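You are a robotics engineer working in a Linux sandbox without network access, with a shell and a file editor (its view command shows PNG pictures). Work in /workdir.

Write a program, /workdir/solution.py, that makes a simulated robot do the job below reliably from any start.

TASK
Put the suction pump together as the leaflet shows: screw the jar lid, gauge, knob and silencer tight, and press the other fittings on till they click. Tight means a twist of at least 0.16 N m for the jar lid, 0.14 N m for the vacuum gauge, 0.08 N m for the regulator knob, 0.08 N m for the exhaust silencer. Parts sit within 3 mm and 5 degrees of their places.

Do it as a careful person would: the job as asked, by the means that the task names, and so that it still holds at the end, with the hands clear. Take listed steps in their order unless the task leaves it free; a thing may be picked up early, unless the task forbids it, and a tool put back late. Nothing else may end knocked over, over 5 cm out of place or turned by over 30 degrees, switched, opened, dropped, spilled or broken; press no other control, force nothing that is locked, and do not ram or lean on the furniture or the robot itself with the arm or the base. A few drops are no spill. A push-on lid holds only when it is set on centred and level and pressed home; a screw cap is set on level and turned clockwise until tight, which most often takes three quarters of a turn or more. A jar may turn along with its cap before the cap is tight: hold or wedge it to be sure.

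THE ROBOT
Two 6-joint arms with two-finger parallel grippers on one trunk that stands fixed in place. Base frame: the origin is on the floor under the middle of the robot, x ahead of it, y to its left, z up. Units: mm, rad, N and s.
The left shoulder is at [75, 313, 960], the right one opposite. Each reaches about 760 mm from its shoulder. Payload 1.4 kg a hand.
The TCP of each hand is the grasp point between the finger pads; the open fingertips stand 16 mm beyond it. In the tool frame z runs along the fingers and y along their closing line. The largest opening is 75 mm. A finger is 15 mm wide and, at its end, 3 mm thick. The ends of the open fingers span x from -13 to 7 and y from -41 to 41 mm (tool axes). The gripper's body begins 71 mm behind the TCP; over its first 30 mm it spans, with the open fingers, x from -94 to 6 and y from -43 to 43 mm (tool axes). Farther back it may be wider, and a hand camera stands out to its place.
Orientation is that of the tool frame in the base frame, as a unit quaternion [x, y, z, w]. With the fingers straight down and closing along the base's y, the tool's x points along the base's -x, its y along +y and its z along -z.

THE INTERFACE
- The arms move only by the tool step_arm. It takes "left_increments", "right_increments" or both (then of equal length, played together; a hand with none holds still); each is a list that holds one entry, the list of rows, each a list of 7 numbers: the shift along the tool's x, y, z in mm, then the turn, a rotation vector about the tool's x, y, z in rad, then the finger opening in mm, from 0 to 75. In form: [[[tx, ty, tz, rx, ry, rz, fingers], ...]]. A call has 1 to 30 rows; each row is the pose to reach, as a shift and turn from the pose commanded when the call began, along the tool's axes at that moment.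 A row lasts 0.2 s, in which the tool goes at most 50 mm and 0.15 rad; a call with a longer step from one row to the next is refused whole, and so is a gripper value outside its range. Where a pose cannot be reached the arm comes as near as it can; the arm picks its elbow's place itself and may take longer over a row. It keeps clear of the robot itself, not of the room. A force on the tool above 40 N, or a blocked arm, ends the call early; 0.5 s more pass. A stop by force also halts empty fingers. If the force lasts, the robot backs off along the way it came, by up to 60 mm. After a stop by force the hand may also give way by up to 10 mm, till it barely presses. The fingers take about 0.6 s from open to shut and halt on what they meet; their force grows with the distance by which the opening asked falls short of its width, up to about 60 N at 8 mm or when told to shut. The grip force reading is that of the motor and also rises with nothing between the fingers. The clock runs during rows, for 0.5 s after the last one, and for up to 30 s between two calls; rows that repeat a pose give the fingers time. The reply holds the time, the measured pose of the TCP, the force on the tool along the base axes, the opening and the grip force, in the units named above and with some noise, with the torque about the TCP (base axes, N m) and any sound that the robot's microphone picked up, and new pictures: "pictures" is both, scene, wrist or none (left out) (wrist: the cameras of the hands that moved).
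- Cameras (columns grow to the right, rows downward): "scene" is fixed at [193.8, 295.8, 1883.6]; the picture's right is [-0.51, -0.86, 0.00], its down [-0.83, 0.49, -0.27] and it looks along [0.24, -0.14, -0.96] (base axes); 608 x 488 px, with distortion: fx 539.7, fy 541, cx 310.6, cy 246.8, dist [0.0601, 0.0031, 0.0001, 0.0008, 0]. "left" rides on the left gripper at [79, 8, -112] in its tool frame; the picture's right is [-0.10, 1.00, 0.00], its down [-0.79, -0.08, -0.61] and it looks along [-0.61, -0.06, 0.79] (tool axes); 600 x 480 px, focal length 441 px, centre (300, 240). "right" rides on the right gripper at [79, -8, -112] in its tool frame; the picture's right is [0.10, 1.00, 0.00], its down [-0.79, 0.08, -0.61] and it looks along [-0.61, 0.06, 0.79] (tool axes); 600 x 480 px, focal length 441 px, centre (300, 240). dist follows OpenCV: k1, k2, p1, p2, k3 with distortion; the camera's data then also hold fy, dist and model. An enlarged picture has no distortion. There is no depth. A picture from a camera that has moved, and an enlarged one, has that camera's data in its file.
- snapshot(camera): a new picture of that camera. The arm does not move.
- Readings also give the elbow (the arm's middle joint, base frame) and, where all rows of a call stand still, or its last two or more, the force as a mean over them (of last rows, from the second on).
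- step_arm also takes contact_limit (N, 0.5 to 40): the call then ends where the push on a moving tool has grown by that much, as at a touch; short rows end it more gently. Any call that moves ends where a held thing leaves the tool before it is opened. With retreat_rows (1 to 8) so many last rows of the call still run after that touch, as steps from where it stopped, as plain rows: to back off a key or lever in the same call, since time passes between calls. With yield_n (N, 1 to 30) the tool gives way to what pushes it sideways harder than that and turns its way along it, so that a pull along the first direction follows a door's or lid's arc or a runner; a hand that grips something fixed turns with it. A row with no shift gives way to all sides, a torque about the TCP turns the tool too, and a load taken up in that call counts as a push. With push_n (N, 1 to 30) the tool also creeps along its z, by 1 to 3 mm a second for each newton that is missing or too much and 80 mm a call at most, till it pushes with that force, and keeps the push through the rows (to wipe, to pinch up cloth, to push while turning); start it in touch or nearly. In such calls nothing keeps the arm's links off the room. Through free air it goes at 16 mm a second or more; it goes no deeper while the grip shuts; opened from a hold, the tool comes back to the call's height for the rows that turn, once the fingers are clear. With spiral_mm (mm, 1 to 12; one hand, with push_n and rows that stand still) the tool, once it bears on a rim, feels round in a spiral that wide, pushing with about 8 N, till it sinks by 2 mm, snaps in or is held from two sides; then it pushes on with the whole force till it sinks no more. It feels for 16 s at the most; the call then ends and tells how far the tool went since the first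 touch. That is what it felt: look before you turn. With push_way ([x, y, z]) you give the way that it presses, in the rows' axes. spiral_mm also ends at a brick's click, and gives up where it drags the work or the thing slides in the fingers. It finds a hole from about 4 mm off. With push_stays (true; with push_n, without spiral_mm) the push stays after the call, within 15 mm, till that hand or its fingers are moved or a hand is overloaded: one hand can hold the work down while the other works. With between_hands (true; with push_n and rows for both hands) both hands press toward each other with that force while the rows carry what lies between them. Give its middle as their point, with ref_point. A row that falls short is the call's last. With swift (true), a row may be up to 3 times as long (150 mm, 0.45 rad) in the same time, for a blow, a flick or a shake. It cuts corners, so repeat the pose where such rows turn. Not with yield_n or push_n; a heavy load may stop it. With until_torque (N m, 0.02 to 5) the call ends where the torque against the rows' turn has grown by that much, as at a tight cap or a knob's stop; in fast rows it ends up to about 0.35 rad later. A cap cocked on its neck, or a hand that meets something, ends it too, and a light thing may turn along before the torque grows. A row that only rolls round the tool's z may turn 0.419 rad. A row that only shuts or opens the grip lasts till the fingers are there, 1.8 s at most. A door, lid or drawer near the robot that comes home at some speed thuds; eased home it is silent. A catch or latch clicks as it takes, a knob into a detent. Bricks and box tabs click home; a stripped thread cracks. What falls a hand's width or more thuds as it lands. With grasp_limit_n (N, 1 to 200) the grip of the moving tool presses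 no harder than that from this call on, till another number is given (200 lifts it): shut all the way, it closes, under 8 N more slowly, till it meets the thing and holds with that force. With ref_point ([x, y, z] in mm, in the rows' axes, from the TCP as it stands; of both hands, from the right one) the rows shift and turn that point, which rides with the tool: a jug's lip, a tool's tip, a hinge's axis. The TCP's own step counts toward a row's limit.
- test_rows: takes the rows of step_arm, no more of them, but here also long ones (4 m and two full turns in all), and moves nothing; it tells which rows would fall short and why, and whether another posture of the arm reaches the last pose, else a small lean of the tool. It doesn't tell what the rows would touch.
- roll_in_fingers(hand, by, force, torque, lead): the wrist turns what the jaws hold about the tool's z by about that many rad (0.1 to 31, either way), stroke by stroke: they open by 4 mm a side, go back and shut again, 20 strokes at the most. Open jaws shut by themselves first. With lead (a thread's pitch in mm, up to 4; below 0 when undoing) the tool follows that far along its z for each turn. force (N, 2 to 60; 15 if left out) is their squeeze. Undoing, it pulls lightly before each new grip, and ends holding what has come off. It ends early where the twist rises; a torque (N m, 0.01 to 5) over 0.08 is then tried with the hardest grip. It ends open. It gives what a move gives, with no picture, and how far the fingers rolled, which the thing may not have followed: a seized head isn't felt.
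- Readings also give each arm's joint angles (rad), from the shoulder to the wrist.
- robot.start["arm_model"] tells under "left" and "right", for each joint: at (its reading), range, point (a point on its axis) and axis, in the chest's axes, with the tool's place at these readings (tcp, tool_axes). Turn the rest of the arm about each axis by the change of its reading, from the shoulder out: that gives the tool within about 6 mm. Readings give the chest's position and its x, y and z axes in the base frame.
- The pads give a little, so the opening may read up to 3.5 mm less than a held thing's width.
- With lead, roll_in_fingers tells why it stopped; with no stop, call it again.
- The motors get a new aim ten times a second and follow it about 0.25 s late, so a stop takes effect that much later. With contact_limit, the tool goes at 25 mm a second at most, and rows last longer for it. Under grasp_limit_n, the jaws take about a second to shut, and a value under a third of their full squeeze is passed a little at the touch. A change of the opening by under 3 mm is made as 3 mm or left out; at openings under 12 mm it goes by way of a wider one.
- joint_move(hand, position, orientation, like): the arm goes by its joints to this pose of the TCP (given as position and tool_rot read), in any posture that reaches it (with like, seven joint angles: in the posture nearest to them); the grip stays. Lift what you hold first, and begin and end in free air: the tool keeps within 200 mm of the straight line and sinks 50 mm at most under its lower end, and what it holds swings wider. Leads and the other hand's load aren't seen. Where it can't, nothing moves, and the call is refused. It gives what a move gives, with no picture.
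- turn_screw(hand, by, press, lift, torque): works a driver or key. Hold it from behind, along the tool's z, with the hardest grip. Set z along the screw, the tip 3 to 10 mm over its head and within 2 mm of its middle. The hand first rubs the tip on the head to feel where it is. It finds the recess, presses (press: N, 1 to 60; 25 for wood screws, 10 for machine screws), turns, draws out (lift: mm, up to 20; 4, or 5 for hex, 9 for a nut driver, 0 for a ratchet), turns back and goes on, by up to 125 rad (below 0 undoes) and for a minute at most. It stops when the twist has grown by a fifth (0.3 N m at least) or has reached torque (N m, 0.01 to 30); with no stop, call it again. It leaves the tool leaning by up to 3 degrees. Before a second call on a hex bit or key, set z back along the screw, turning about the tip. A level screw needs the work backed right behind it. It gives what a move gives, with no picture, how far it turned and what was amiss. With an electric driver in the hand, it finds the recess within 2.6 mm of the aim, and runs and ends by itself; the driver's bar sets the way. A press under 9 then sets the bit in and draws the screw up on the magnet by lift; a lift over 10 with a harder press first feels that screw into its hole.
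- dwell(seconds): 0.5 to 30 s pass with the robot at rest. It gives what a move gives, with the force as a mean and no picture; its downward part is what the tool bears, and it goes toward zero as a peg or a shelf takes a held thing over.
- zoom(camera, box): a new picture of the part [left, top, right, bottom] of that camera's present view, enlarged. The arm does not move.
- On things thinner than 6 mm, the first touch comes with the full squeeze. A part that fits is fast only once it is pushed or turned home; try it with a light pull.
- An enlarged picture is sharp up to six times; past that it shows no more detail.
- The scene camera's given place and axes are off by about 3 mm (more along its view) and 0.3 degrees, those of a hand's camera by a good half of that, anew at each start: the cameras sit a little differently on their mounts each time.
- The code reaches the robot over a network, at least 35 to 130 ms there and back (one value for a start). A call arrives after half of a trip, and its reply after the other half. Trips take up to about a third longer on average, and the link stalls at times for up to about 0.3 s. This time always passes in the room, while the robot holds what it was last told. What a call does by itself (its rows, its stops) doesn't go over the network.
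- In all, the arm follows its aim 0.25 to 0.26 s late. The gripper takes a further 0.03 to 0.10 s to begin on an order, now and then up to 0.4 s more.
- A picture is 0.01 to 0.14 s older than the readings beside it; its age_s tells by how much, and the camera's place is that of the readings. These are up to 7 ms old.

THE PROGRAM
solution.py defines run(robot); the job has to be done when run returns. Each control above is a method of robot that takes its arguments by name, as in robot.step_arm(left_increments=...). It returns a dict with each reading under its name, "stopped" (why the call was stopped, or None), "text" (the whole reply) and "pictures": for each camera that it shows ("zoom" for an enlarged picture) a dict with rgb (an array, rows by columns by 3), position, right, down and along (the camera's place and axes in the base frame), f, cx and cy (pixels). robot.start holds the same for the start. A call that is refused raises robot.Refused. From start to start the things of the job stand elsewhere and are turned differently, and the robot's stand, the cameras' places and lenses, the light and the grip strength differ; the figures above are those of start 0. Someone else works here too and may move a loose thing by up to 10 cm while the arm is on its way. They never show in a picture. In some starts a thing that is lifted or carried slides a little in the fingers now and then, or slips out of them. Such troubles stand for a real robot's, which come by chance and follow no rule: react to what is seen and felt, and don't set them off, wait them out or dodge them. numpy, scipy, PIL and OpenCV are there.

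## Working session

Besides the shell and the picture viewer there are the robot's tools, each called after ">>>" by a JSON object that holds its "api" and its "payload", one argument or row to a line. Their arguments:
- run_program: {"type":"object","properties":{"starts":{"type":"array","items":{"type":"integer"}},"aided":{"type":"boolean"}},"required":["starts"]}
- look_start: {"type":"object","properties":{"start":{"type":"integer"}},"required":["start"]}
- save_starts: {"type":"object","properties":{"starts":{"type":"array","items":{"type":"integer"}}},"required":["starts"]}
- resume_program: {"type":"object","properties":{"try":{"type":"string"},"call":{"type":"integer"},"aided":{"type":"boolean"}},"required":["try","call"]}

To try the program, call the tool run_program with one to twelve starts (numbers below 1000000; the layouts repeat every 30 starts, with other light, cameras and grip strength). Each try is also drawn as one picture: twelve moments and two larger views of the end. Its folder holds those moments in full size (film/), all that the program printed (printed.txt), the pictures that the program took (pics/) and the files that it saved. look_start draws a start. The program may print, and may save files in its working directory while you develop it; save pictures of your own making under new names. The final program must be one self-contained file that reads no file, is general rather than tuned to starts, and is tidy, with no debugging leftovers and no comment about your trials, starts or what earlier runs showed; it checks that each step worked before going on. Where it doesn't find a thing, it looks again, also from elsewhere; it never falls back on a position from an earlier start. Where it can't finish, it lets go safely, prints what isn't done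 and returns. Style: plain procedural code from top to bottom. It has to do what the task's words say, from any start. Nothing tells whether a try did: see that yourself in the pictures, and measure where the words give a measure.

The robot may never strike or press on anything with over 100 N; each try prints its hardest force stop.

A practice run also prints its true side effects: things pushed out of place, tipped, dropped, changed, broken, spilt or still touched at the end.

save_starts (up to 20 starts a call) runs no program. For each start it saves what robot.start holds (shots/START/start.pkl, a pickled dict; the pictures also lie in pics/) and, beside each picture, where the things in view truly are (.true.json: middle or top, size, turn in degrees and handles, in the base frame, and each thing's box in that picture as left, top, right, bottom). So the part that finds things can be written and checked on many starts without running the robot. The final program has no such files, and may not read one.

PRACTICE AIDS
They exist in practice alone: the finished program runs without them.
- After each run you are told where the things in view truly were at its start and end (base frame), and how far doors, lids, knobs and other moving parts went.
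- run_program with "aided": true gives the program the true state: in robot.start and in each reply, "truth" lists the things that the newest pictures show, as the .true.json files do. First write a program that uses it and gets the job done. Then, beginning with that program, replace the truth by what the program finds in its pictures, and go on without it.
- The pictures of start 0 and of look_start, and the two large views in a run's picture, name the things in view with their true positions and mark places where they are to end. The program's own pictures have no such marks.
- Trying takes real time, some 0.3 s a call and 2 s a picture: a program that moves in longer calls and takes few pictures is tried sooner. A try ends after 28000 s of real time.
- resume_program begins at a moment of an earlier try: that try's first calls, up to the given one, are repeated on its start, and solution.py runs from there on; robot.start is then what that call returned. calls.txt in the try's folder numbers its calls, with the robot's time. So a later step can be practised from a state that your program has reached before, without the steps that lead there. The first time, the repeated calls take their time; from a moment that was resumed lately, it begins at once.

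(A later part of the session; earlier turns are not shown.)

```bash
cd /workdir && cat src/a_geom.py src/b_shapes.py src/b2_colours.py
```

```text
"""Assembles the suction pump with two arms, guided by models fitted to the pictures.

Poses are 4 x 4 matrices in the base frame; lengths are in mm and angles in rad.
"""
import cv2
import numpy as np
from scipy.spatial.transform import Rotation

# ---------------------------------------------------------------- poses and arm kinematics

HANDS = ("left", "right")
SIDE = {"left": 1, "right": -1}
OTHER = {"left": "right", "right": "left"}
JOINT_LOW = np.array([-2.583, -1.536, 0.035, -1.536, 0.035, -2.059])
JOINT_HIGH = np.array([3.019, 2.059, 3.054, 1.536, 3.107, 2.059])
WRIST_TO_TCP = np.array([44.0, 0.0, 166.3])
FLANGE = np.array([[0.0, 0, 1], [0, 1, 0], [-1, 0, 0]])
DOWN = np.diag([-1.0, 1, -1])
UP = np.array([0.0, 0, 1])


def rot_axis(k, angle):
    """The turn about the k-th axis, for one angle or an array of them."""
    i, j = (k + 1) % 3, (k + 2) % 3
    R = np.zeros(np.shape(angle) + (3, 3))
    R[..., k, k] = 1
    R[..., i, i] = R[..., j, j] = np.cos(angle)
    R[..., j, i] = np.sin(angle)
    R[..., i, j] = -R[..., j, i]
    return R


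def rot_x(angle):
    return rot_axis(0, angle)


def rot_y(angle):
    return rot_axis(1, angle)


def rot_z(angle):
    return rot_axis(2, angle)


def rot_about(vector):
    return cv2.Rodrigues(np.array(vector, float))[0]


def rot_vector(R):
    return Rotation.from_matrix(R).as_rotvec()


def pose(R=None, p=(0, 0, 0)):
    R = np.eye(3) if R is None else R
    T = np.zeros(np.broadcast_shapes(R.shape[:-2], np.shape(p)[:-1]) + (4, 4))
    T[..., :3, :3], T[..., :3, 3], T[..., 3, 3] = R, p, 1
    return T


def inverse(T):
    return np.linalg.inv(T)


def apply(T, points):
    """Points carried by one pose, or by each of a stack of poses."""
    if T.ndim > 2:
        return points @ np.swapaxes(T[..., :3, :3], -1, -2) + T[..., None, :3, 3]
    return np.asarray(points, float) @ T[:3, :3].T + T[:3, 3]


def shifted(T, shift):
    return pose(T[..., :3, :3], T[..., :3, 3] + shift)


def nudged(T, step):
    """T shifted by step[:3] and turned about its own origin by step[3:], in base axes."""
    return pose(rot_about(step[3:]) @ T[:3, :3], T[:3, 3] + step[:3])


def difference(A, B):
    """The step that nudges B to A."""
    return np.r_[A[:3, 3] - B[:3, 3], rot_vector(A[:3, :3] @ B[:3, :3].T)]


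def unit(v):
    v = np.asarray(v, float)
    return v / (np.linalg.norm(v, axis=-1, keepdims=True) + 1e-12)


def length(v):
    return float(np.linalg.norm(v))


def heading(T):
    return np.arctan2(T[1, 0], T[0, 0])


def tilt(T):
    return np.arccos(np.clip(T[2, 2], -1, 1))


def wrapped(a, period=2 * np.pi):
    return (a + period / 2) % period - period / 2


def shoulder(hand):
    return np.array([60.0, 300.0 * SIDE[hand], 960.0])


def chain(hand, q):
    """The tool's pose, and a point on and the direction of each joint's axis."""
    s = SIDE[hand]
    R1 = rot_z(-s * q[..., 0])
    R2 = R1 @ rot_y(q[..., 1])
    R3 = R2 @ rot_y(q[..., 2] - np.pi / 2)
    R4 = R3 @ rot_y(q[..., 3])
    R5 = R4 @ rot_z(s * (q[..., 4] - np.pi / 2))
    R6 = R5 @ rot_x(-s * q[..., 5]) @ FLANGE
    links = [0 * R1[..., 0], 20 * R1[..., 0], 264 * R2[..., 2], R3 @ (245, 0, 60), 74 * R4[..., 0], 0 * R1[..., 0]]
    points = shoulder(hand) + np.cumsum(np.stack(links, -2), -2)
    axes = np.stack([-s * R1[..., 2], R1[..., 1], R1[..., 1], R1[..., 1], s * R4[..., 2], -s * R5[..., 0]], -2)
    return pose(R6, points[..., 5, :] + R6 @ WRIST_TO_TCP), points, axes


def forward(hand, q):
    return chain(hand, q)[0]


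def jacobian(hand, q):
    T, points, axes = chain(hand, q)
    return np.vstack([np.cross(axes, T[:3, 3] - points).T, axes.T])


def joints_for(hand, T):
    """Joint angles for one tool pose or a stack of them; NaN where the arm is too short."""
    s = SIDE[hand]
    R = T[..., :3, :3]
    w = T[..., :3, 3] - R @ WRIST_TO_TCP - shoulder(hand)
    swing = np.arctan2(w[..., 1], w[..., 0])
    M = R @ FLANGE.T
    c, n = np.cos(swing)[..., None], np.sin(swing)[..., None]
    ahead, across = c * M[..., 0, :] + n * M[..., 1, :], c * M[..., 1, :] - n * M[..., 0, :]
    pitch = np.arctan2(-M[..., 2, 0], ahead[..., 0])
    r = np.hypot(w[..., 0], w[..., 1]) - 20 - 74 * np.cos(pitch)
    z = w[..., 2] + 74 * np.sin(pitch)
    upper, fore = 264, np.hypot(245, 60)
    cosine = (r * r + z * z - upper ** 2 - fore ** 2) / (2 * upper * fore)
    bend = np.arccos(np.where(np.abs(cosine) < 1, cosine, np.nan))
    q2 = np.arctan2(r, z) - np.arctan2(fore * np.sin(bend), upper + fore * np.cos(bend))
    q3 = bend + np.arctan2(60, 245)
    q5 = np.pi / 2 + s * np.arcsin(np.clip(across[..., 0], -1, 1))
    q6 = s * np.arctan2(across[..., 2], across[..., 1])
    return np.stack([-s * swing, q2, q3, pitch - q2 - q3 + np.pi / 2, q5, q6], -1)


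# ---------------------------------------------------------------- shapes of the things

TABLE_Z = 740.0
(BARE, TEAL, CREAM, DARK, BLUE, BRASS, WHITE, GREY, GLASS, RED, ORANGE, YELLOW, GREEN, PURPLE, SKY, BRONZE, STEEL,
 BLACK) = range(18)


def loft(rings, colours):
    """A skin of quads over successive rings of points, with one colour or one for each band."""
    rings = np.array(rings, float)
    count, n = rings.shape[:2]
    beside = np.roll(rings, -1, 1)
    quads = np.stack([rings[:-1], beside[:-1], beside[1:], rings[1:]], 2).reshape(-1, 4, 3)
    normals = unit(np.cross(quads[:, 2] - quads[:, 0], quads[:, 3] - quads[:, 1]))
    colour = np.repeat(np.broadcast_to(colours, count - 1), n)
    index = np.arange(len(quads)).reshape(count - 1, n)
    faces = np.vstack([np.c_[index[1:].ravel(), index[:-1].ravel()], np.c_[np.roll(index, 1, 1).ravel(), index.ravel()]])
    sharp = ((normals[faces[:, 0]] * normals[faces[:, 1]]).sum(1) < 0.88) | (colour[faces[:, 0]] != colour[faces[:, 1]])
    return {"quads": quads, "normals": normals, "colour": colour, "faces": faces, "sharp": sharp,
            "a": np.vstack([rings[1:-1].reshape(-1, 3), rings[:-1].reshape(-1, 3)]),
            "b": np.vstack([beside[1:-1].reshape(-1, 3), rings[1:].reshape(-1, 3)])}


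def circle(radius, n):
    t = np.arange(n) * 2 * np.pi / n
    return (1 + (np.pi / n) ** 2 / 3) * radius * np.c_[np.cos(t), np.sin(t), np.zeros(n)]


def lathe(profile, colours, at=(0, 0, 0), turn=None):
    """A round body from (radius, height) pairs, listed upward along its outside."""
    n = 32 if max(r for r, _ in profile) > 11 else 20
    return loft([apply(pose(turn, at), circle(r, n) + (0, 0, z)) for r, z in profile], colours)


def slab(half_x, half_y, corner, profile, colours, at=(0, 0, 0), turn=None):
    """A box with rounded corners from (inset, height) pairs; an inset of None closes a face."""
    n = 6 if corner else 1
    t = (np.arange(4)[:, None] * np.pi / 2 + np.linspace(0, np.pi / 2, n)).ravel()
    signs = np.repeat([[1, 1], [-1, 1], [-1, -1], [1, -1]], n, 0)
    rings = []
    for inset, z in profile:
        xy = np.zeros((4 * n, 2))
        if inset is not None:
            r = max(corner - inset, 0) if corner else 0
            xy = signs * (half_x - inset - r, half_y - inset - r) + r * np.c_[np.cos(t), np.sin(t)]
        rings.append(apply(pose(turn, at), np.c_[xy, np.full(4 * n, z)]))
    return loft(rings, colours)


def socket(outer, mouth, bore, height, colour, at):
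    return lathe([(bore, 0), (outer, 0), (outer, height), (mouth, height), (bore, height - mouth + bore - 0.1),
                  (bore, 0), (outer, 0)], colour, at)


def peg(radius, height, colour, at):
    return lathe([(0, 0), (radius, 0), (radius, height - 1.8), (radius - 1.3, height), (0, height)], colour, at)


def drum(radius, low, high, x=0, y=0):
    """An upright cylinder for clearance tests: middle, half sizes and corner radius."""
    return (x, y, (low + high) / 2, radius, radius, (high - low) / 2, radius)


def block(half_x, half_y, low, high, x=0, y=0, corner=0):
    return (x, y, (low + high) / 2, half_x, half_y, (high - low) / 2, corner)


def shape(lofts, bulk):
    """The lofts are what cameras see of a thing, the bulk is what hands keep clear of."""
    starts = np.cumsum([0] + [len(piece["quads"]) for piece in lofts])
    whole = {key: np.concatenate([piece[key] for piece in lofts]) for key in lofts[0]}
    whole["faces"] = np.concatenate([piece["faces"] + start for piece, start in zip(lofts, starts)])
    corners = np.unique(whole["quads"].reshape(-1, 3).round(2), axis=0)
    middle = (corners.min(0) + corners.max(0)) / 2
    whole.update(groups=list(zip(starts[:-1], starts[1:])), bulk=np.array(bulk, float), corners=corners, middle=middle,
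                 radius=np.linalg.norm(corners - middle, axis=1).max())
    return whole


BASE, DECK = 20.3, 103.8
POCKET, HOLSTER_SOCKET, FILTER_PORT = (-87.8, 0.0, BASE), (-111.8, 54.0, BASE), (-4.8, 0.0, DECK)
KNOB_STUD, GAUGE_STUD, SILENCER_STUD = (38.1, -50.0, DECK), (102.0, -42.0, DECK), (108.0, 24.0, DECK)
HANDLE_SOCKETS = ((3.2, 59.9, DECK), (87.1, 59.9, DECK))


def pump_shape():
    lofts = [slab(134.8, 74.8, 13, [(None, 4.5), (0, 4.5), (0, 18), (2, BASE), (None, BASE)], DARK),
             slab(86.4, 74, 13, [(None, BASE), (0, BASE), (0, DECK - 4), (3.3, DECK), (None, DECK)], CREAM, (47.5, 0, 0)),
             slab(32.3, 32.3, 0, [(3.9, 0), (0, 0), (0, 34.7), (1, 34.7), (3.9, 31.7), (3.9, 0), (0, 0)], DARK, POCKET),
             socket(15.8, 14.8, 12.2, 24.7, DARK, HOLSTER_SOCKET), socket(10.7, 8.6, 6.2, 12.2, BLUE, FILTER_PORT),
             peg(3.9, 11.4, BRASS, KNOB_STUD), peg(6.1, 11.4, BRASS, GAUGE_STUD), peg(5, 11.4, BRASS, SILENCER_STUD)]
    lofts += [socket(9.2, 8.4, 5.8, 15.1, DARK, at) for at in HANDLE_SOCKETS]
    bulk = [block(135, 75, 0, 21, corner=13), block(86.5, 74, 0, DECK, 47.6, 0, 13), block(32.3, 32.3, 0, 55, *POCKET[:2]),
            drum(16, 0, 45, *HOLSTER_SOCKET[:2]), drum(10.7, 90, 116, *FILTER_PORT[:2]), drum(4, 90, 114.5, *KNOB_STUD[:2]),
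            drum(6, 90, 114.5, *GAUGE_STUD[:2]), drum(5, 90, 114.5, *SILENCER_STUD[:2])]
    return shape(lofts, bulk + [drum(9.2, 90, 119, *at[:2]) for at in HANDLE_SOCKETS])


def tray_shape(sockets, pegs):
    lofts = [slab(130, 150, 12.8, [(None, 0), (0.4, 0), (0, 10.3), (1.8, 12), (4, 10), (4.3, 4), (None, 4)], TEAL)]
    lofts += [socket(r, r - 2.4, r - 2.8, h, TEAL, (x, y, 4)) for x, y, r, h in sockets]
    lofts += [peg(r, h, TEAL, (x, y, 4)) for x, y, r, h in pegs]
    bulk = [block(130, 150, -20, 4, corner=12)] + [drum(r, 0, 4 + h, x, y) for x, y, r, h in sockets + pegs]
    bulk += [block(2, 150, 0, 12, s * 128, 0) for s in (-1, 1)] + [block(130, 2, 0, 12, 0, s * 148) for s in (-1, 1)]
    return shape(lofts, bulk)


def pipe_shape(bend=9.5, tube=5.9):
    stations = [(0, -41.5, 20)]
    for side, angles in ((-1, np.linspace(0, np.pi / 2, 6)), (1, np.linspace(np.pi / 2, np.pi, 6))):
        stations += [(a, side * (41.5 - bend) - bend * np.cos(a), 47.2 - tube - bend + bend * np.sin(a)) for a in angles]
    stations.append((np.pi, 41.5, 20))
    lofts = [loft([apply(pose(rot_y(a), (x, 0, z)), circle(tube, 16)) for a, x, z in stations], SKY)]
    for x, r, bore, colour in ((-41.5, 7.7, 4.2, BLUE), (41.5, 9, 5.7, WHITE)):
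        lofts.append(lathe([(0, 14), (bore, 14), (bore, 2.5), (r - 1, 0), (r, 0), (r, 17), (tube + 0.3, 20), (0, 20)],
                           colour, (x, 0, 0)))
    return shape(lofts, [block(45, 6, 36, 48, corner=6), drum(7.7, 0, 19, -41.5), drum(9.2, 0, 19, 41.5),
                         drum(6, 0, 41, -41.5), drum(6, 0, 41, 41.5)])


def handle_shape():
    lofts = [slab(50.9, 8.7, 3, [(None, 51), (3, 51), (0.9, 51.9), (0, 54), (0, 62), (0.9, 64.1), (3, 65), (None, 65)], DARK)]
    lofts += [lathe([(0, 0), (4.3, 0), (5.4, 1.8), (5.4, 15.7), (7.9, 15.7), (7.9, 51)], DARK, (x, 0, 0)) for x in (-42, 42)]
    bulk = [block(51, 9, 51, 65, corner=3)] + [drum(r, low, 55, x) for x in (-42, 42) for r, low in ((5.5, 0), (8, 15))]
    return shape(lofts, bulk)


SHAPES = {
    "pump": pump_shape(),
    "jar tray": tray_shape([(85, 90, 16, 20), (85, -5, 8, 4)], [(0, -5, 19, 10), (0, -5, 12, 18)]),
    "fittings tray": tray_shape([(-87, 100, 9.5, 15.5), (-3, 100, 9.5, 15.5), (85, 100, 7.3, 39.5), (-85, 5, 10.4, 14)],
                                [(-70.3, -100, 3.2, 14), (12.9, -100, 4.3, 14)]),
    "leaflet": shape([slab(210, 2, 0, [(None, 0), (0, 0), (0, 318), (None, 318)], WHITE, (0, -94, 2), rot_x(-0.61))],
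                     [block(210, 97 - 0.35 * z, z, z + 53, 0, 0.35 * z) for z in range(0, 265, 53)]),
    "jar": shape([slab(28, 28, 0, [(None, 0), (0, 0), (0, 84), (None, 84)], GLASS),
                  lathe([(20.5, 84), (24, 84), (24, 99.3), (22, 99.3), (20.5, 98), (20.5, 84)], GLASS)],
                 [block(28, 28, 0, 84), drum(24, 70, 100)]),
    "cage": shape([lathe([(0, 0), (11, 0), (12, 1.5), (12, 30), (17, 30), (19.5, 33), (19.5, 36), (24, 36), (24, 38), (12, 38),
                          (11.9, 48), (10.5, 48), (9, 45), (9, 3), (0, 3)], WHITE)],
                  [drum(12, 0, 48), drum(19.5, 30, 38), drum(24, 36, 38)]),
    "ball": shape([lathe([(7.9 * np.sin(a), 8 - 7.9 * np.cos(a)) for a in np.linspace(0, np.pi, 13)], RED)], [drum(8, 1, 15)]),
    "gasket": shape([lathe([(14, 0), (23.8, 0), (23.8, 5), (14, 5), (14, 0), (23.8, 0)], ORANGE)], [drum(24, 0, 5)]),
    "lid": shape([lathe([(0, 22), (24.5, 22), (24.5, 2.5), (27, 0), (29, 0), (29, 24), (27.4, 26.3), (0, 26.3)], BLUE),
                  peg(4, 13.3, WHITE, (0, 0, 26.3)), peg(4, 13.3, WHITE, (0, -20.3, 26.3))],
                 [drum(29, 0, 26), drum(4, 20, 40), drum(4, 20, 40, 0, -20)]),
    "silencer": shape([lathe([(0, 11), (5.2, 11), (5.2, 2.5), (8, 0), (10.5, 0), (10.5, 11.7), (11, 11.7), (12.5, 13.5), (12.5, 36),
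                              (9.6, 40), (0, 40)], [STEEL] * 5 + [BRONZE] * 5)], [drum(10.5, 0, 20), drum(12.5, 13, 40)]),
    "knob": shape([lathe([(0, 11), (4.2, 11), (4.2, 2.5), (7, 0), (9.7, 0), (9.7, 12), (12, 12), (14, 14), (14, 25.2), (12, 28),
                          (0, 28)], GREEN)], [drum(10, 0, 20), drum(14, 12, 28)]),
    "gauge": shape([lathe([(0, 11), (6.3, 11), (6.3, 2.5), (9, 0), (11.4, 0), (11.4, 12), (19, 12), (21.8, 14.5), (21.8, 28.6),
                           (20.7, 30), (19.6, 30), (0, 30)], [BRASS] * 5 + [DARK] * 5 + [WHITE])],
                   [drum(11.4, 0, 20), drum(22, 13, 30)]),
    "elbow": shape([lathe([(0, 14), (4.2, 14), (4.2, 2.5), (6.3, 0), (7, 0), (7, 23.5), (5.3, 26), (0, 26)], YELLOW),
                    lathe([(4.5, 4), (4.5, 12), (3, 20), (0, 20)], YELLOW, (0, 0, 19), rot_x(np.pi / 2))],
                   [drum(7, 0, 26), block(4.5, 10, 14.5, 23.5, 0, -10)]),
    "filter": shape([lathe([(0, 0), (4.7, 0), (5.9, 1.8), (5.9, 12), (22, 16.5), (22, 19.5), (22, 23.7), (22, 26.5), (7, 32),
                            (5.4, 32), (5.4, 44), (4.2, 46), (0, 46)], [WHITE] * 5 + [GREEN] + [WHITE] * 6)],
                    [drum(5.9, 0, 46), drum(14, 14, 29.5), drum(22, 16.5, 26.5)]),
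    "holster": shape([lathe([(0, 0), (10.5, 0), (11.8, 1.5), (11.8, 85), (11, 85), (8.5, 82.5), (8.5, 4), (0, 4)], GREY)],
                     [drum(12, 0, 85)]),
    "pipe": pipe_shape(),
    "wand": shape([lathe([(0, 0), (2.5, 0), (3.3, 2), (3.3, 62), (7.4, 72), (7.4, 120), (3.9, 124), (2.8, 138), (0, 138)], PURPLE)],
                  [drum(3.5, 0, 138), drum(7.5, 67, 122)]),
    "handle": handle_shape(),
}
TRAYS = ("jar tray", "fittings tray")
LANDMARKS = ("pump",) + TRAYS
PARTS = ("jar", "cage", "ball", "gasket", "lid", "silencer", "knob", "gauge", "elbow", "filter", "holster", "pipe", "wand",
         "handle")


def kind(colour, fold, leans=(), lifts=(), proof=0.25):
    """A thing's main colour, its symmetry about its axis (0 if round), how it may lie, and how much outline proves it."""
    rests = [(np.eye(3), lift) for lift in (0,) + lifts] + [(rot_about(np.radians((*lean, 0))), 0) for lean in leans]
    return {"colour": colour, "period": 2 * np.pi / fold if fold else 0, "rests": rests, "proof": proof}


KINDS = {
    "pump": kind(CREAM, 1), "jar tray": kind(TEAL, 2), "fittings tray": kind(TEAL, 2), "leaflet": kind(WHITE, 1, proof=0.1),
    "jar": kind(GLASS, 4, ((90, 0),)), "cage": kind(WHITE, 0, ((71, 0), (132, 0), (180, 0))), "ball": kind(RED, 0),
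    "gasket": kind(ORANGE, 0, (), (10,)), "lid": kind(BLUE, 1, ((90, 0), (-152, 0))),
    "silencer": kind(BRONZE, 0, ((90, 0), (180, 0))), "knob": kind(GREEN, 0, ((90, 0), (180, 0))),
    "gauge": kind(WHITE, 0, ((90, 0),)), "elbow": kind(YELLOW, 1, ((0, 90), (0, -90))),
    "filter": kind(WHITE, 0, ((45, 0), (132, 0))), "holster": kind(GREY, 0, ((90, 0),)),
    "pipe": kind(SKY, 1, ((96, 0), (-96, 0))), "wand": kind(PURPLE, 0, ((90, 0),)), "handle": kind(DARK, 2, ((88, 0), (180, 0))),
}

# Sections of a finger from root to tip: place along the tool's z, front and back along its x, inner and outer face.
FINGER = ((-61, 7.4, -100, 3, 24), (-49, 7.4, -100, 3, 21.5), (-39, 7.4, -68, 2.5, 16.6), (-17.3, 7.9, -35, 0.7, 6.85),
          (11.7, 6.7, -9, -0.1, 1.95), (14.0, 6.7, -4.5, -0.1, 0.9))
CAMERA_MOUNT = {hand: pose(rot_z(SIDE[hand] * 0.0975) @ rot_y(-0.6585) @ rot_z(np.pi / 2), (78, SIDE[hand] * 7.6, -112))
                for hand in HANDS}


def hand_shape(opening):
    lofts = [slab(52, 80, 0, [(None, -88), (0, -88), (0, -71), (None, -71)], BLACK, (-44, 0, 0))]
    for s in (-1, 1):
        rings = []
        for z, front, back, inner, outer in FINGER:
            low, high = sorted((s * (opening / 2 + inner), s * (opening / 2 + outer)))
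            rings.append([(front, high, z), (back, high, z), (back, low, z), (front, low, z)])
        lofts.append(loft([[np.mean(rings[0], 0)] * 4] + rings + [[np.mean(rings[-1], 0)] * 4], BLACK))
        lofts.append(slab(26, 32, 0, [(None, -72), (0, -72), (0, -62), (None, -62)], BLACK, (-44 + s * 25, s * (opening / 2 - 6), 0)))
    return shape(lofts, [])

# For each colour class, in logarithms: red over green, blue over green and brightness, then the spreads of these.
COLOURS = np.array([
    (-0.005, 0.000, 4.45, 0.008, 0.007, 0.28),  # bare
    (-0.310, 0.040, 4.15, 0.050, 0.012, 0.30),  # teal
    (0.030, -0.052, 4.50, 0.015, 0.014, 0.35),  # cream
    (-0.020, 0.030, 3.45, 0.025, 0.025, 0.30),  # dark
    (-0.390, 0.420, 3.85, 0.125, 0.075, 0.40),  # blue
    (0.240, -0.750, 4.05, 0.040, 0.170, 0.40),  # brass
    (0.022, 0.003, 4.55, 0.010, 0.008, 0.38),  # white
    (-0.055, 0.050, 4.00, 0.025, 0.011, 0.28),  # grey
    (-0.070, 0.058, 4.38, 0.035, 0.011, 0.17),  # glass
    (0.920, -0.080, 3.90, 0.160, 0.040, 0.30),  # red
    (0.570, -0.510, 4.10, 0.080, 0.080, 0.28),  # orange
    (0.170, -0.850, 4.13, 0.050, 0.220, 0.40),  # yellow
    (-0.570, -0.360, 3.80, 0.110, 0.075, 0.36),  # green
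    (0.130, 0.400, 4.05, 0.065, 0.060, 0.28),  # purple
    (-0.180, 0.110, 4.42, 0.030, 0.018, 0.32),  # sky
    (0.300, -0.700, 4.00, 0.060, 0.170, 0.35),  # bronze
    (-0.020, 0.020, 4.30, 0.050, 0.030, 0.50),  # steel
    (-0.010, 0.010, 3.40, 0.025, 0.020, 0.27),  # black
])
```

```bash
cd /workdir && cat src/c_vision.py
```

```text
# ---------------------------------------------------------------- what is known about the scene

world = {}
arms = {}

# Each arm's calibration: its joints' offsets, play and sag, the camera's place on the hand, the arm's on the trunk.
OFFSET, PLAY, SAG, MOUNT, ROOT = (slice(6 * k, 6 * k + 6) for k in range(5))
CALIBRATION_SPREAD = np.array([0.006, 0.015, 0.02, 0.06, 0.04, 0.06] + [0.002] * 6 + [1e-6, 0.003, 0.004, 0.012, 0.012, 0.003]
                              + [2.5] * 3 + [0.003] * 3 + [12, 6, 4, 0.005, 0.012, 1e-6])
JOINT_SPREAD = np.array([0.003, 0.002, 0.002, 0.003, 0.003, 0.004])


def root_error(hand):
    root = pose(None, shoulder(hand))
    return nudged(root, arms[hand]["calibration"][ROOT]) @ inverse(root)


def mount(hand):
    return nudged(CAMERA_MOUNT[hand], arms[hand]["calibration"][MOUNT])


def weight_levers(hand, q):
    """The lever of the gripper's weight about each joint, in metres."""
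    T, hinges, axes = chain(hand, q)
    return -np.cross(axes, hinges[5] + 60 * T[:3, 2] - hinges)[:, 2] / 1000


def joint_error(state):
    """True less read joint angles, for an arm as it stands or as it stood for a picture."""
    calibration = arms[state["hand"]]["calibration"]
    return calibration[OFFSET] + calibration[PLAY] * state["lag"] + calibration[SAG] * state["levers"] + state["error"]


def tool_pose(state):
    return root_error(state["hand"]) @ forward(state["hand"], state["q"] + joint_error(state))


def camera_pose(state):
    return tool_pose(state) @ mount(state["hand"])


def put(name, T, parent=None):
    """Notes a thing's pose in the base frame, or in the frame of the hand or thing that carries it."""
    world["things"][name] = {"pose": T, "parent": parent}


def parent_of(name):
    return world["things"][name]["parent"] if name in world["things"] else None


def pose_of(name, view=None):
    if name is None:
        return np.eye(4)
    if name in HANDS:
        return tool_pose(view if view is not None and view["hand"] == name else arms[name])
    return pose_of(parent_of(name), view) @ world["things"][name]["pose"]


def pass_to(name, parent):
    put(name, inverse(pose_of(parent)) @ pose_of(name), parent)


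def floor_height(points):
    """The height of the table, tray floor or pump under each point."""
    height = np.full(np.shape(points)[:-1], TABLE_Z)
    for name, k in (("jar tray", 0), ("fittings tray", 0), ("pump", 0), ("pump", 1)):
        if name in world["things"]:
            box = SHAPES[name]["bulk"][k]
            over = (np.abs(apply(inverse(pose_of(name)), points) - box[:3])[..., :2] < box[3:5]).all(-1)
            height = np.where(over, TABLE_Z + box[2] + box[5], height)
    return height


# ---------------------------------------------------------------- pictures and outlines


def colour_features(rgb):
    logs = np.log(rgb + 12)
    return np.stack([logs[..., 0] - logs[..., 1], logs[..., 2] - logs[..., 1], logs.mean(-1)], -1)


def likeness(features, colour, slack):
    """How well balanced pixel colours suit a colour class, from 0 to 1."""
    model = COLOURS[colour].astype(np.float32)
    return 1 / (1 + (((features - model[..., :3]) ** 2 / (model[..., 3:] ** 2 + slack ** 2)).sum(-1) / 9) ** 2)


def project(view, points):
    return points[..., :2] / np.maximum(points[..., 2:], 1) * view["f"] + view["c"]


def sample(layer, uv, outside=0):
    """Values of a picture-sized layer at the nearest pixels."""
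    u, v = np.rint(uv[..., 0]).astype(int), np.rint(uv[..., 1]).astype(int)
    rows, columns = layer.shape[:2]
    inside = (u >= 3) & (v >= 3) & (u < columns - 3) & (v < rows - 3)
    return np.where(inside, layer[np.clip(v, 0, rows - 1), np.clip(u, 0, columns - 1)], outside)


def make_view(hand, picture):
    arm = arms[hand]
    view = {key: np.copy(arm[key]) for key in ("q", "lag", "levers")}
    view.update(hand=hand, error=np.zeros(6), f=picture["f"], c=np.array([picture["cx"], picture["cy"]]) - 0.5,
                fingers=hand_shape(max(arm["opening"], 0)),
                image=cv2.GaussianBlur(picture["rgb"].astype(np.float32), (0, 0), 0.7) * arm["gain"])
    hidden = np.zeros(view["image"].shape[:2], np.uint8)
    for quad in project(view, apply(inverse(mount(hand)), view["fingers"]["quads"])):
        cv2.fillPoly(hidden, [np.rint(quad).astype(np.int32)], 1)
    view["clear"] = cv2.dilate(hidden, np.ones((9, 9), np.uint8)) == 0
    return view


def balance_colours(hand, views):
    """Scales a camera's colours so that the lit table reads as a neutral 100."""
    grid = np.stack(np.meshgrid(np.arange(320, 720, 8), np.arange(-500, 600, 8), [TABLE_Z]), -1).reshape(-1, 3)
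    pixels = []
    for view in views:
        uv = project(view, apply(inverse(camera_pose(view)), grid))
        u, v = np.rint(uv[sample(view["clear"], uv, False)]).astype(int).T
        pixels.append(view["image"][v, u])
    pixels = np.concatenate(pixels)
    features = colour_features(pixels)
    kept = (np.abs(features[:, :2]).max(1) < 0.28) & (features[:, 2] > np.percentile(features[:, 2], 40))
    for reach in (0.1, 0.06, 0.04):
        kept &= np.linalg.norm(features[:, :2] - np.median(features[kept, :2], 0), axis=1) < reach
    gain = (100 / np.percentile(pixels[kept], 60, axis=0)).astype(np.float32)
    arms[hand]["gain"] = arms[hand]["gain"] * gain
    for view in views:
        view["image"] *= gain


def solids_in(view, without=()):
    """The known things as (shape, pose) in a view's camera frame."""
    to_camera = inverse(camera_pose(view))
    return [(SHAPES[name], to_camera @ pose_of(name, view)) for name in world["things"] if name not in without]


def cast(solids, rays):
    """Depth, colour class and surface normal of what each ray meets first; near ties go to the first solid."""
    depth, colour, normal = np.full(len(rays), 1e9), np.full(len(rays), BARE), np.zeros((len(rays), 3))
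    directions = unit(rays)
    for number, (solid, T) in enumerate(solids):
        near = np.flatnonzero(np.linalg.norm(np.cross(directions, apply(T, solid["middle"])), axis=1) < solid["radius"])
        if not len(near):
            continue
        quads, normals = apply(T, solid["quads"]), solid["normals"] @ T[:3, :3].T
        planes = (normals * quads[:, 0]).sum(1)
        for first, last in solid["groups"]:
            corners, chosen = quads[first:last].reshape(-1, 3), near
            if corners[:, 2].min() > 5:
                flat = corners[:, :2] / corners[:, 2:]
                chosen = near[((rays[near, :2] >= flat.min(0)) & (rays[near, :2] <= flat.max(0))).all(1)]
            if not len(chosen):
                continue
            faces = first + np.flatnonzero(planes[first:last] < 0)
            sides = np.cross(quads[faces], np.roll(quads[faces], -1, 1))
            within = rays[chosen] @ sides[:, 0].T <= 1e-9
            for k in (1, 2, 3):
                within &= rays[chosen] @ sides[:, k].T <= 1e-9
            ray, face = np.nonzero(within)
            ray, face = chosen[ray], faces[face]
            reach = planes[face] / ((normals[face] * rays[ray]).sum(1) - 1e-12) + 2.5 * (number > 0)
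            order = np.argsort(-reach)
            order = order[(reach[order] > 5) & (reach[order] < depth[ray[order]])]
            ray, face = ray[order], face[order]
            depth[ray], colour[ray], normal[ray] = reach[order], solid["colour"][face], normals[face]
    return depth, colour, normal


def outline(view, solid, T, others, spacing=3.0, masked=True):
    """Points on the visible edges of a shape at pose T in the camera frame, with the colours on their two sides."""
    facing = ((inverse(T)[:3, 3] - solid["quads"][:, 0]) * solid["normals"]).sum(1) > 0
    first, second = facing[solid["faces"]].T
    a, b = apply(T, solid["a"]), apply(T, solid["b"])
    edge = np.flatnonzero(((first != second) | (first & second & solid["sharp"])) & (a[:, 2] > 20) & (b[:, 2] > 20))
    along = project(view, b[edge]) - project(view, a[edge])
    spans = np.minimum(np.linalg.norm(along, axis=1), 1500) + 1e-9
    ends = np.cumsum(spans)
    marks = np.arange(spacing / 2, spans.sum() - 1e-6, spacing)
    k = np.searchsorted(ends, marks)
    edge, share = edge[k], 1 - (ends[k] - marks) / spans[k]
    points = a[edge] + (b[edge] - a[edge]) * share[:, None]
    line = {"edge": edge, "share": share, "points": points, "uv": project(view, points),
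            "out": unit(along[k, ::-1] * (-1, 1)) * np.where(first[edge], 1, -1)[:, None],
            "face": np.where(first[edge], solid["faces"][edge, 0], solid["faces"][edge, 1])}
    kept = sample(view["clear"] | (not masked), line["uv"], False)
    line = {key: value[kept] for key, value in line.items()}
    rays = line["points"] / line["points"][:, 2:]
    rays[:, :2] += line["out"] * 1e-5
    depth, line["outer"], normal = cast([(solid, T)] + others, rays)
    line["inner"] = solid["colour"][line["face"]]
    up = camera_pose(view)[2, :3]
    slope = np.where(depth < 1e9, normal @ up, 1) - solid["normals"][line["face"]] @ T[:3, :3].T @ up
    kept = (depth > line["points"][:, 2] - 0.5) & ((line["inner"] != line["outer"]) | (np.abs(slope) > 0.5))
    return {key: value[kept] for key, value in line.items()}


def edge_candidates(view, line, reach):
    """Offsets of picture edges across each outline point, weighted by contrast and by the colours beside them."""
    steps = np.arange(-reach - 3, reach + 4)
    profile = 0
    for aside in (-1.3, 0, 1.3):
        uv = (line["uv"] + aside * line["out"][:, ::-1] * (1, -1))[:, None] + line["out"][:, None] * steps[:, None]
        profile = profile + cv2.remap(view["image"], uv.astype(np.float32), None, cv2.INTER_LINEAR,
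                                      borderMode=cv2.BORDER_REPLICATE) / 3
    slope = np.linalg.norm(profile[:, 3:-1] - profile[:, 1:-3], axis=2)
    before, here, after = slope[:, :-2], slope[:, 1:-1], slope[:, 2:]
    peak = (here >= before) & (here > after)
    offsets = steps[3:-3] + np.where(peak, (before - after) / (2 * (before + after - 2 * here) - 1e-9), 0)
    contrast = here / (profile[:, 3:-3].mean(2) + 20)
    features = colour_features(profile)
    inner, outer = (likeness(features, line[side][:, None], 0.025) for side in ("inner", "outer"))
    suits = np.maximum(inner[:, :-6], inner[:, 1:-5]) * (0.3 + 0.7 * np.maximum(outer[:, 5:-1], outer[:, 6:]))
    return offsets, peak * suits * contrast ** 3 / (contrast ** 3 + 0.11 ** 3)


# ---------------------------------------------------------------- fitting shapes to pictures

RESTING = (100, 100, 0.3, 0.004, 0.004, 1.0)
LEANING = (10, 10, 2, 0.04, 0.04, 0.3)
SETTLED = (2.0, 2.0, 0.05, 0.0002, 0.0002, 0.015)
FIXED = (0.01, 0.01, 0.01, 0.0001, 0.0001, 0.0001)
NARROW, MEDIUM, WIDE = (3, 1.6, 1), (9, 5, 3, 1.6, 1), (24, 15, 9, 5, 3, 1.6, 1)


def leverage(points, pulls, axes, origin):
    """How the edge offsets change with a shift along given axes and a turn about them at an origin."""
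    return np.c_[pulls @ axes, np.cross(points - origin, pulls) @ axes]


def sensitivities(view, name, line, calibrate):
    """For each unknown that moves this outline in this view, how it does so."""
    hand, camera, inside = view["hand"], camera_pose(view), line["points"]
    pulls = np.c_[line["out"], -(line["out"] * inside[:, :2]).sum(1) / inside[:, 2]] * view["f"] / inside[:, 2:]
    points, pulls = apply(camera, inside), pulls @ camera[:3, :3].T
    effects = {}
    while name in world["things"]:
        effects[name] = leverage(points, pulls, pose_of(parent_of(name), view)[:3, :3],
                                 apply(pose_of(name, view), SHAPES[name]["middle"]))
        name = parent_of(name)
    _, hinges, axes = chain(hand, view["q"] + joint_error(view))
    joints = -(np.cross(points[:, None] - apply(root_error(hand), hinges), pulls[:, None]) * axes).sum(2) * (name != hand)
    effects[id(view)] = joints
    if calibrate:
        effects[hand] = np.c_[joints, joints * view["lag"], joints * view["levers"],
                              -leverage(points, pulls, tool_pose(view)[:3, :3], camera[:3, 3]),
                              -leverage(points, pulls, np.eye(3), shoulder(hand)) * (name != hand)]
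    return effects


def fit(views, spreads, blurs=MEDIUM, calibrate=False, steady=False):
    """Moves the named things, each within its spread, and the cameras until outlines and pictures agree.

    Returns for each thing the share of its outline that the pictures bear out, and the number of points in view.
    """
    if not views:
        return {name: (0, 0) for name in spreads}
    priors = {**spreads, **{id(view): JOINT_SPREAD / (8 if steady else 1) for view in views}}
    values = {**{name: np.zeros(6) for name in spreads}, **{id(view): view["error"] for view in views}}
    if calibrate:
        priors.update({hand: CALIBRATION_SPREAD for hand in HANDS})
        values.update({hand: arms[hand]["calibration"] for hand in HANDS})
    ends = np.cumsum([len(spread) for spread in priors.values()])
    slots = {key: np.arange(end - len(priors[key]), end) for key, end in zip(priors, ends)}
    stiffness = 1 / np.concatenate(list(priors.values())) ** 2
    begun = {name: world["things"][name]["pose"] @ pose(None, SHAPES[name]["middle"]) for name in spreads}
    origin = np.concatenate([values[key] for key in priors]) * steady
    support = {}
    for blur in blurs:
        blocks = []
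        for view in views:
            to_camera = inverse(camera_pose(view))
            lines = {name: outline(view, SHAPES[name], to_camera @ pose_of(name, view), solids_in(view, [name]),
                                   3 if name in PARTS else 5 + blur / 2) for name in spreads}
            if calibrate:
                line = outline(view, view["fingers"], inverse(mount(view["hand"])), [], 8, masked=False)
                tips = (apply(mount(view["hand"]), line["points"])[:, 2] > -30) & (line["outer"] != BLACK)
                lines[view["hand"]] = {key: value[tips] for key, value in line.items()}
            for name, line in lines.items():
                if len(line["uv"]) > 3:
                    effects = {key: effect for key, effect in sensitivities(view, name, line, calibrate).items() if key in slots}
                    blocks.append((name, np.concatenate([slots[key] for key in effects]), np.hstack(list(effects.values())),
                                   *edge_candidates(view, line, int(2.2 * blur + 2))))
        present, step = np.concatenate([values[key] for key in priors]) - origin, np.zeros(ends[-1])
        for _ in range(5):
            normal, right = np.diag(stiffness), -stiffness * present
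            support = {name: [np.zeros(0)] for name in priors}
            for name, slot, effect, offsets, weights in blocks:
                pull = weights * np.exp(-0.5 * ((offsets - (effect @ step[slot])[:, None]) / blur) ** 2)
                total = pull.sum(1) + 1e-9
                trust = total / (total + 0.2) / (1 + 0.5 * blur ** 2)
                normal[np.ix_(slot, slot)] += effect.T @ (effect * trust[:, None])
                right[slot] += effect.T @ (trust * (pull * offsets).sum(1) / total)
                support[name].append(pull.max(1))
            step = np.linalg.solve(normal, right)
        for key, slot in slots.items():
            values[key] += step[slot]
        for name, T in begun.items():
            world["things"][name]["pose"] = nudged(T, values[name]) @ pose(None, -SHAPES[name]["middle"])
    support = {name: np.concatenate(support[name]) for name in spreads}
    return {name: (borne.sum() / (len(borne) + 3), len(borne)) for name, borne in support.items()}


# ---------------------------------------------------------------- searching for things


def evidence(view, name):
    """For each colour of a thing, a picture that is positive where it shows, negative where not and 0 where hidden."""
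    features = colour_features(cv2.GaussianBlur(view["image"], (0, 0), 1.2))
    open_to_view = view["clear"].astype(np.uint8)
    for solid, T in solids_in(view, TRAYS + (name,)):
        for first, last in solid["groups"]:
            corners = apply(T, solid["quads"][first:last, 0])
            if corners[:, 2].min() > 20:
                cv2.fillConvexPoly(open_to_view, cv2.convexHull(np.rint(project(view, corners)).astype(np.int32)), 0)
    ground = {colour: likeness(features, colour, 0.004) for colour in (BARE, TEAL)}
    layers = {}
    for colour in set(SHAPES[name]["colour"]):
        own = likeness(features, colour, 0.004)
        rival = sum(value for other, value in ground.items() if other != colour)
        layers[colour] = (own / (own + rival + 0.2) - 0.42) * open_to_view
    return layers


def work_area(points, border):
    """Whether points lie among the trays and the pump, or within a border beside or behind them."""
    corners = np.concatenate([apply(pose_of(name), SHAPES[name]["corners"]) for name in LANDMARKS])[:, :2]
    ways = circle(1, 48)[:, :2]
    limits = (corners @ ways.T).max(0) + border * np.clip(1.2 + ways[:, 0], 0, 1)
    return (points[..., :2] @ ways.T < limits).all(-1)


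def resting_pose(name, R, place, lift=0):
    """A thing's pose when it lies turned by R with its middle over a place."""
    solid = SHAPES[name]
    floor = floor_height(np.r_[place[:2], 0]) if name in PARTS else TABLE_Z
    return pose(R, np.r_[place[:2] - (R @ solid["middle"])[:2], floor + lift - (solid["corners"] @ R[2]).min()])


def coverage(view, layers, solid, T, shifts):
    """How much of its own colours a shape would cover in a view at pose T, for each shift."""
    to_camera = inverse(camera_pose(view))
    middle = apply(to_camera @ T, solid["middle"])
    span = np.linspace(-1.1, 1.1, 19) * solid["radius"] / middle[2]
    rays = np.stack(np.meshgrid(span, span, [0]), -1).reshape(-1, 3) + middle / middle[2]
    depth, colour, _ = cast([(solid, to_camera @ T)], rays)
    points = rays * depth[:, None] + (shifts @ to_camera[:3, :3].T)[:, None]
    return sum(sample(layer, project(view, points[:, colour == c])).sum(1) for c, layer in layers.items())


def best_views(views, point, count):
    """The nearest views in which a point is not behind the fingers."""
    seen = [(view, apply(inverse(camera_pose(view)), point)) for view in views]
    seen = [(view, inside) for view, inside in seen if inside[2] > 50 and sample(view["clear"], project(view, inside), False)]
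    return [view for view, inside in sorted(seen, key=lambda item: length(item[1]))[:count]]


def guesses(name, views):
    """Likely poses of a thing, best first, from where its colours lie in the views."""
    solid, kind = SHAPES[name], KINDS[name]
    layers = {id(view): evidence(view, name) for view in views}
    cells = np.stack(np.meshgrid(np.arange(130, 900, 5.0), np.arange(-620, 760, 5.0), [0]), -1)[:, :, 0]
    floor, allowed = (floor_height(cells), work_area(cells, 130)) if name in PARTS else (TABLE_Z, 1)
    span = np.linspace(-1, 1, 13) * (6 + 0.4 * solid["radius"])
    shifts = np.stack(np.meshgrid(span, span, [0]), -1).reshape(-1, 3)
    found = []
    for R, lift in kind["rests"]:
        core = R @ solid["quads"][solid["colour"] == kind["colour"]].mean((0, 1))
        cells[..., 2] = floor + lift + core[2] - (solid["corners"] @ R[2]).min()
        votes = [sample(layers[id(view)][kind["colour"]], project(view, apply(inverse(camera_pose(view)), cells)))
                 for view in views]
        votes = (np.sum(votes, 0) - 0.4) / (np.count_nonzero(votes, 0) + 1)
        spot, around = (cv2.GaussianBlur(np.maximum(votes + 0.25, 0) ** 2, (0, 0), solid["radius"] / k) for k in (14, 5))
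        votes = (spot - 0.7 * around) * allowed
        period = 2 * np.pi if R[2, 2] < 0.999 else kind["period"]
        yaws = np.linspace(0, period, int(period * min(solid["radius"], 70) / 12) + 1, endpoint=False)
        for _ in range(3):
            if votes.max() < 0.002:
                break
            peak = cells.reshape(-1, 3)[votes.argmax()].copy()
            votes[(np.linalg.norm((cells - peak)[..., :2], axis=2) < solid["radius"] + 10) | (votes < votes.max() / 4)] = 0
            near = best_views(views, peak, 4)
            trials = [resting_pose(name, rot_z(yaw) @ R, peak - rot_z(yaw) @ (core - R @ solid["middle"]), lift) for yaw in yaws]
            scores = np.array([sum((coverage(view, layers[id(view)], solid, T, shifts) for view in near), np.zeros(len(shifts)))
                               for T in trials]) / (len(near) + 1)
            best = scores.max(1)
            tops = np.flatnonzero((best >= np.roll(best, 1)) & (best >= np.roll(best, -1)) & (best > 0))
            found += [(best[k], shifted(trials[k], shifts[scores[k].argmax()])) for k in tops[np.argsort(-best[tops])[:2]]]
    return [T for score, T in sorted(found, key=lambda item: -item[0]) if score > 0.5 * max(score for score, _ in found)]


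def find(name, views):
    """Searches the views for a loose part and notes where it is. Returns whether it was found."""
    world["things"].pop(name, None)
    results = []
    for T in guesses(name, views)[:8]:
        near = [{**view, "error": view["error"].copy()} for view in best_views(views, apply(T, SHAPES[name]["middle"]), 4)]
        put(name, T)
        fit(near, {name: RESTING}, MEDIUM[:-1], steady=True)
        share, count = fit(near, {name: LEANING if len(near) > 1 else RESTING}, NARROW, steady=True)[name]
        results.append((share * count / (count + 10), pose_of(name)))
        del world["things"][name]
        if len(results) > 2 and max(share for share, _ in results) > 0.55:
            break
    share, T = max(results, key=lambda item: item[0], default=(0, None))
    world["debug"] = [(round(float(s), 2), round(float(np.degrees(tilt(T)))), T[:2, 3].round().tolist()) for s, T in results]
    if share > KINDS[name]["proof"]:
        put(name, T)
    return name in world["things"]
```

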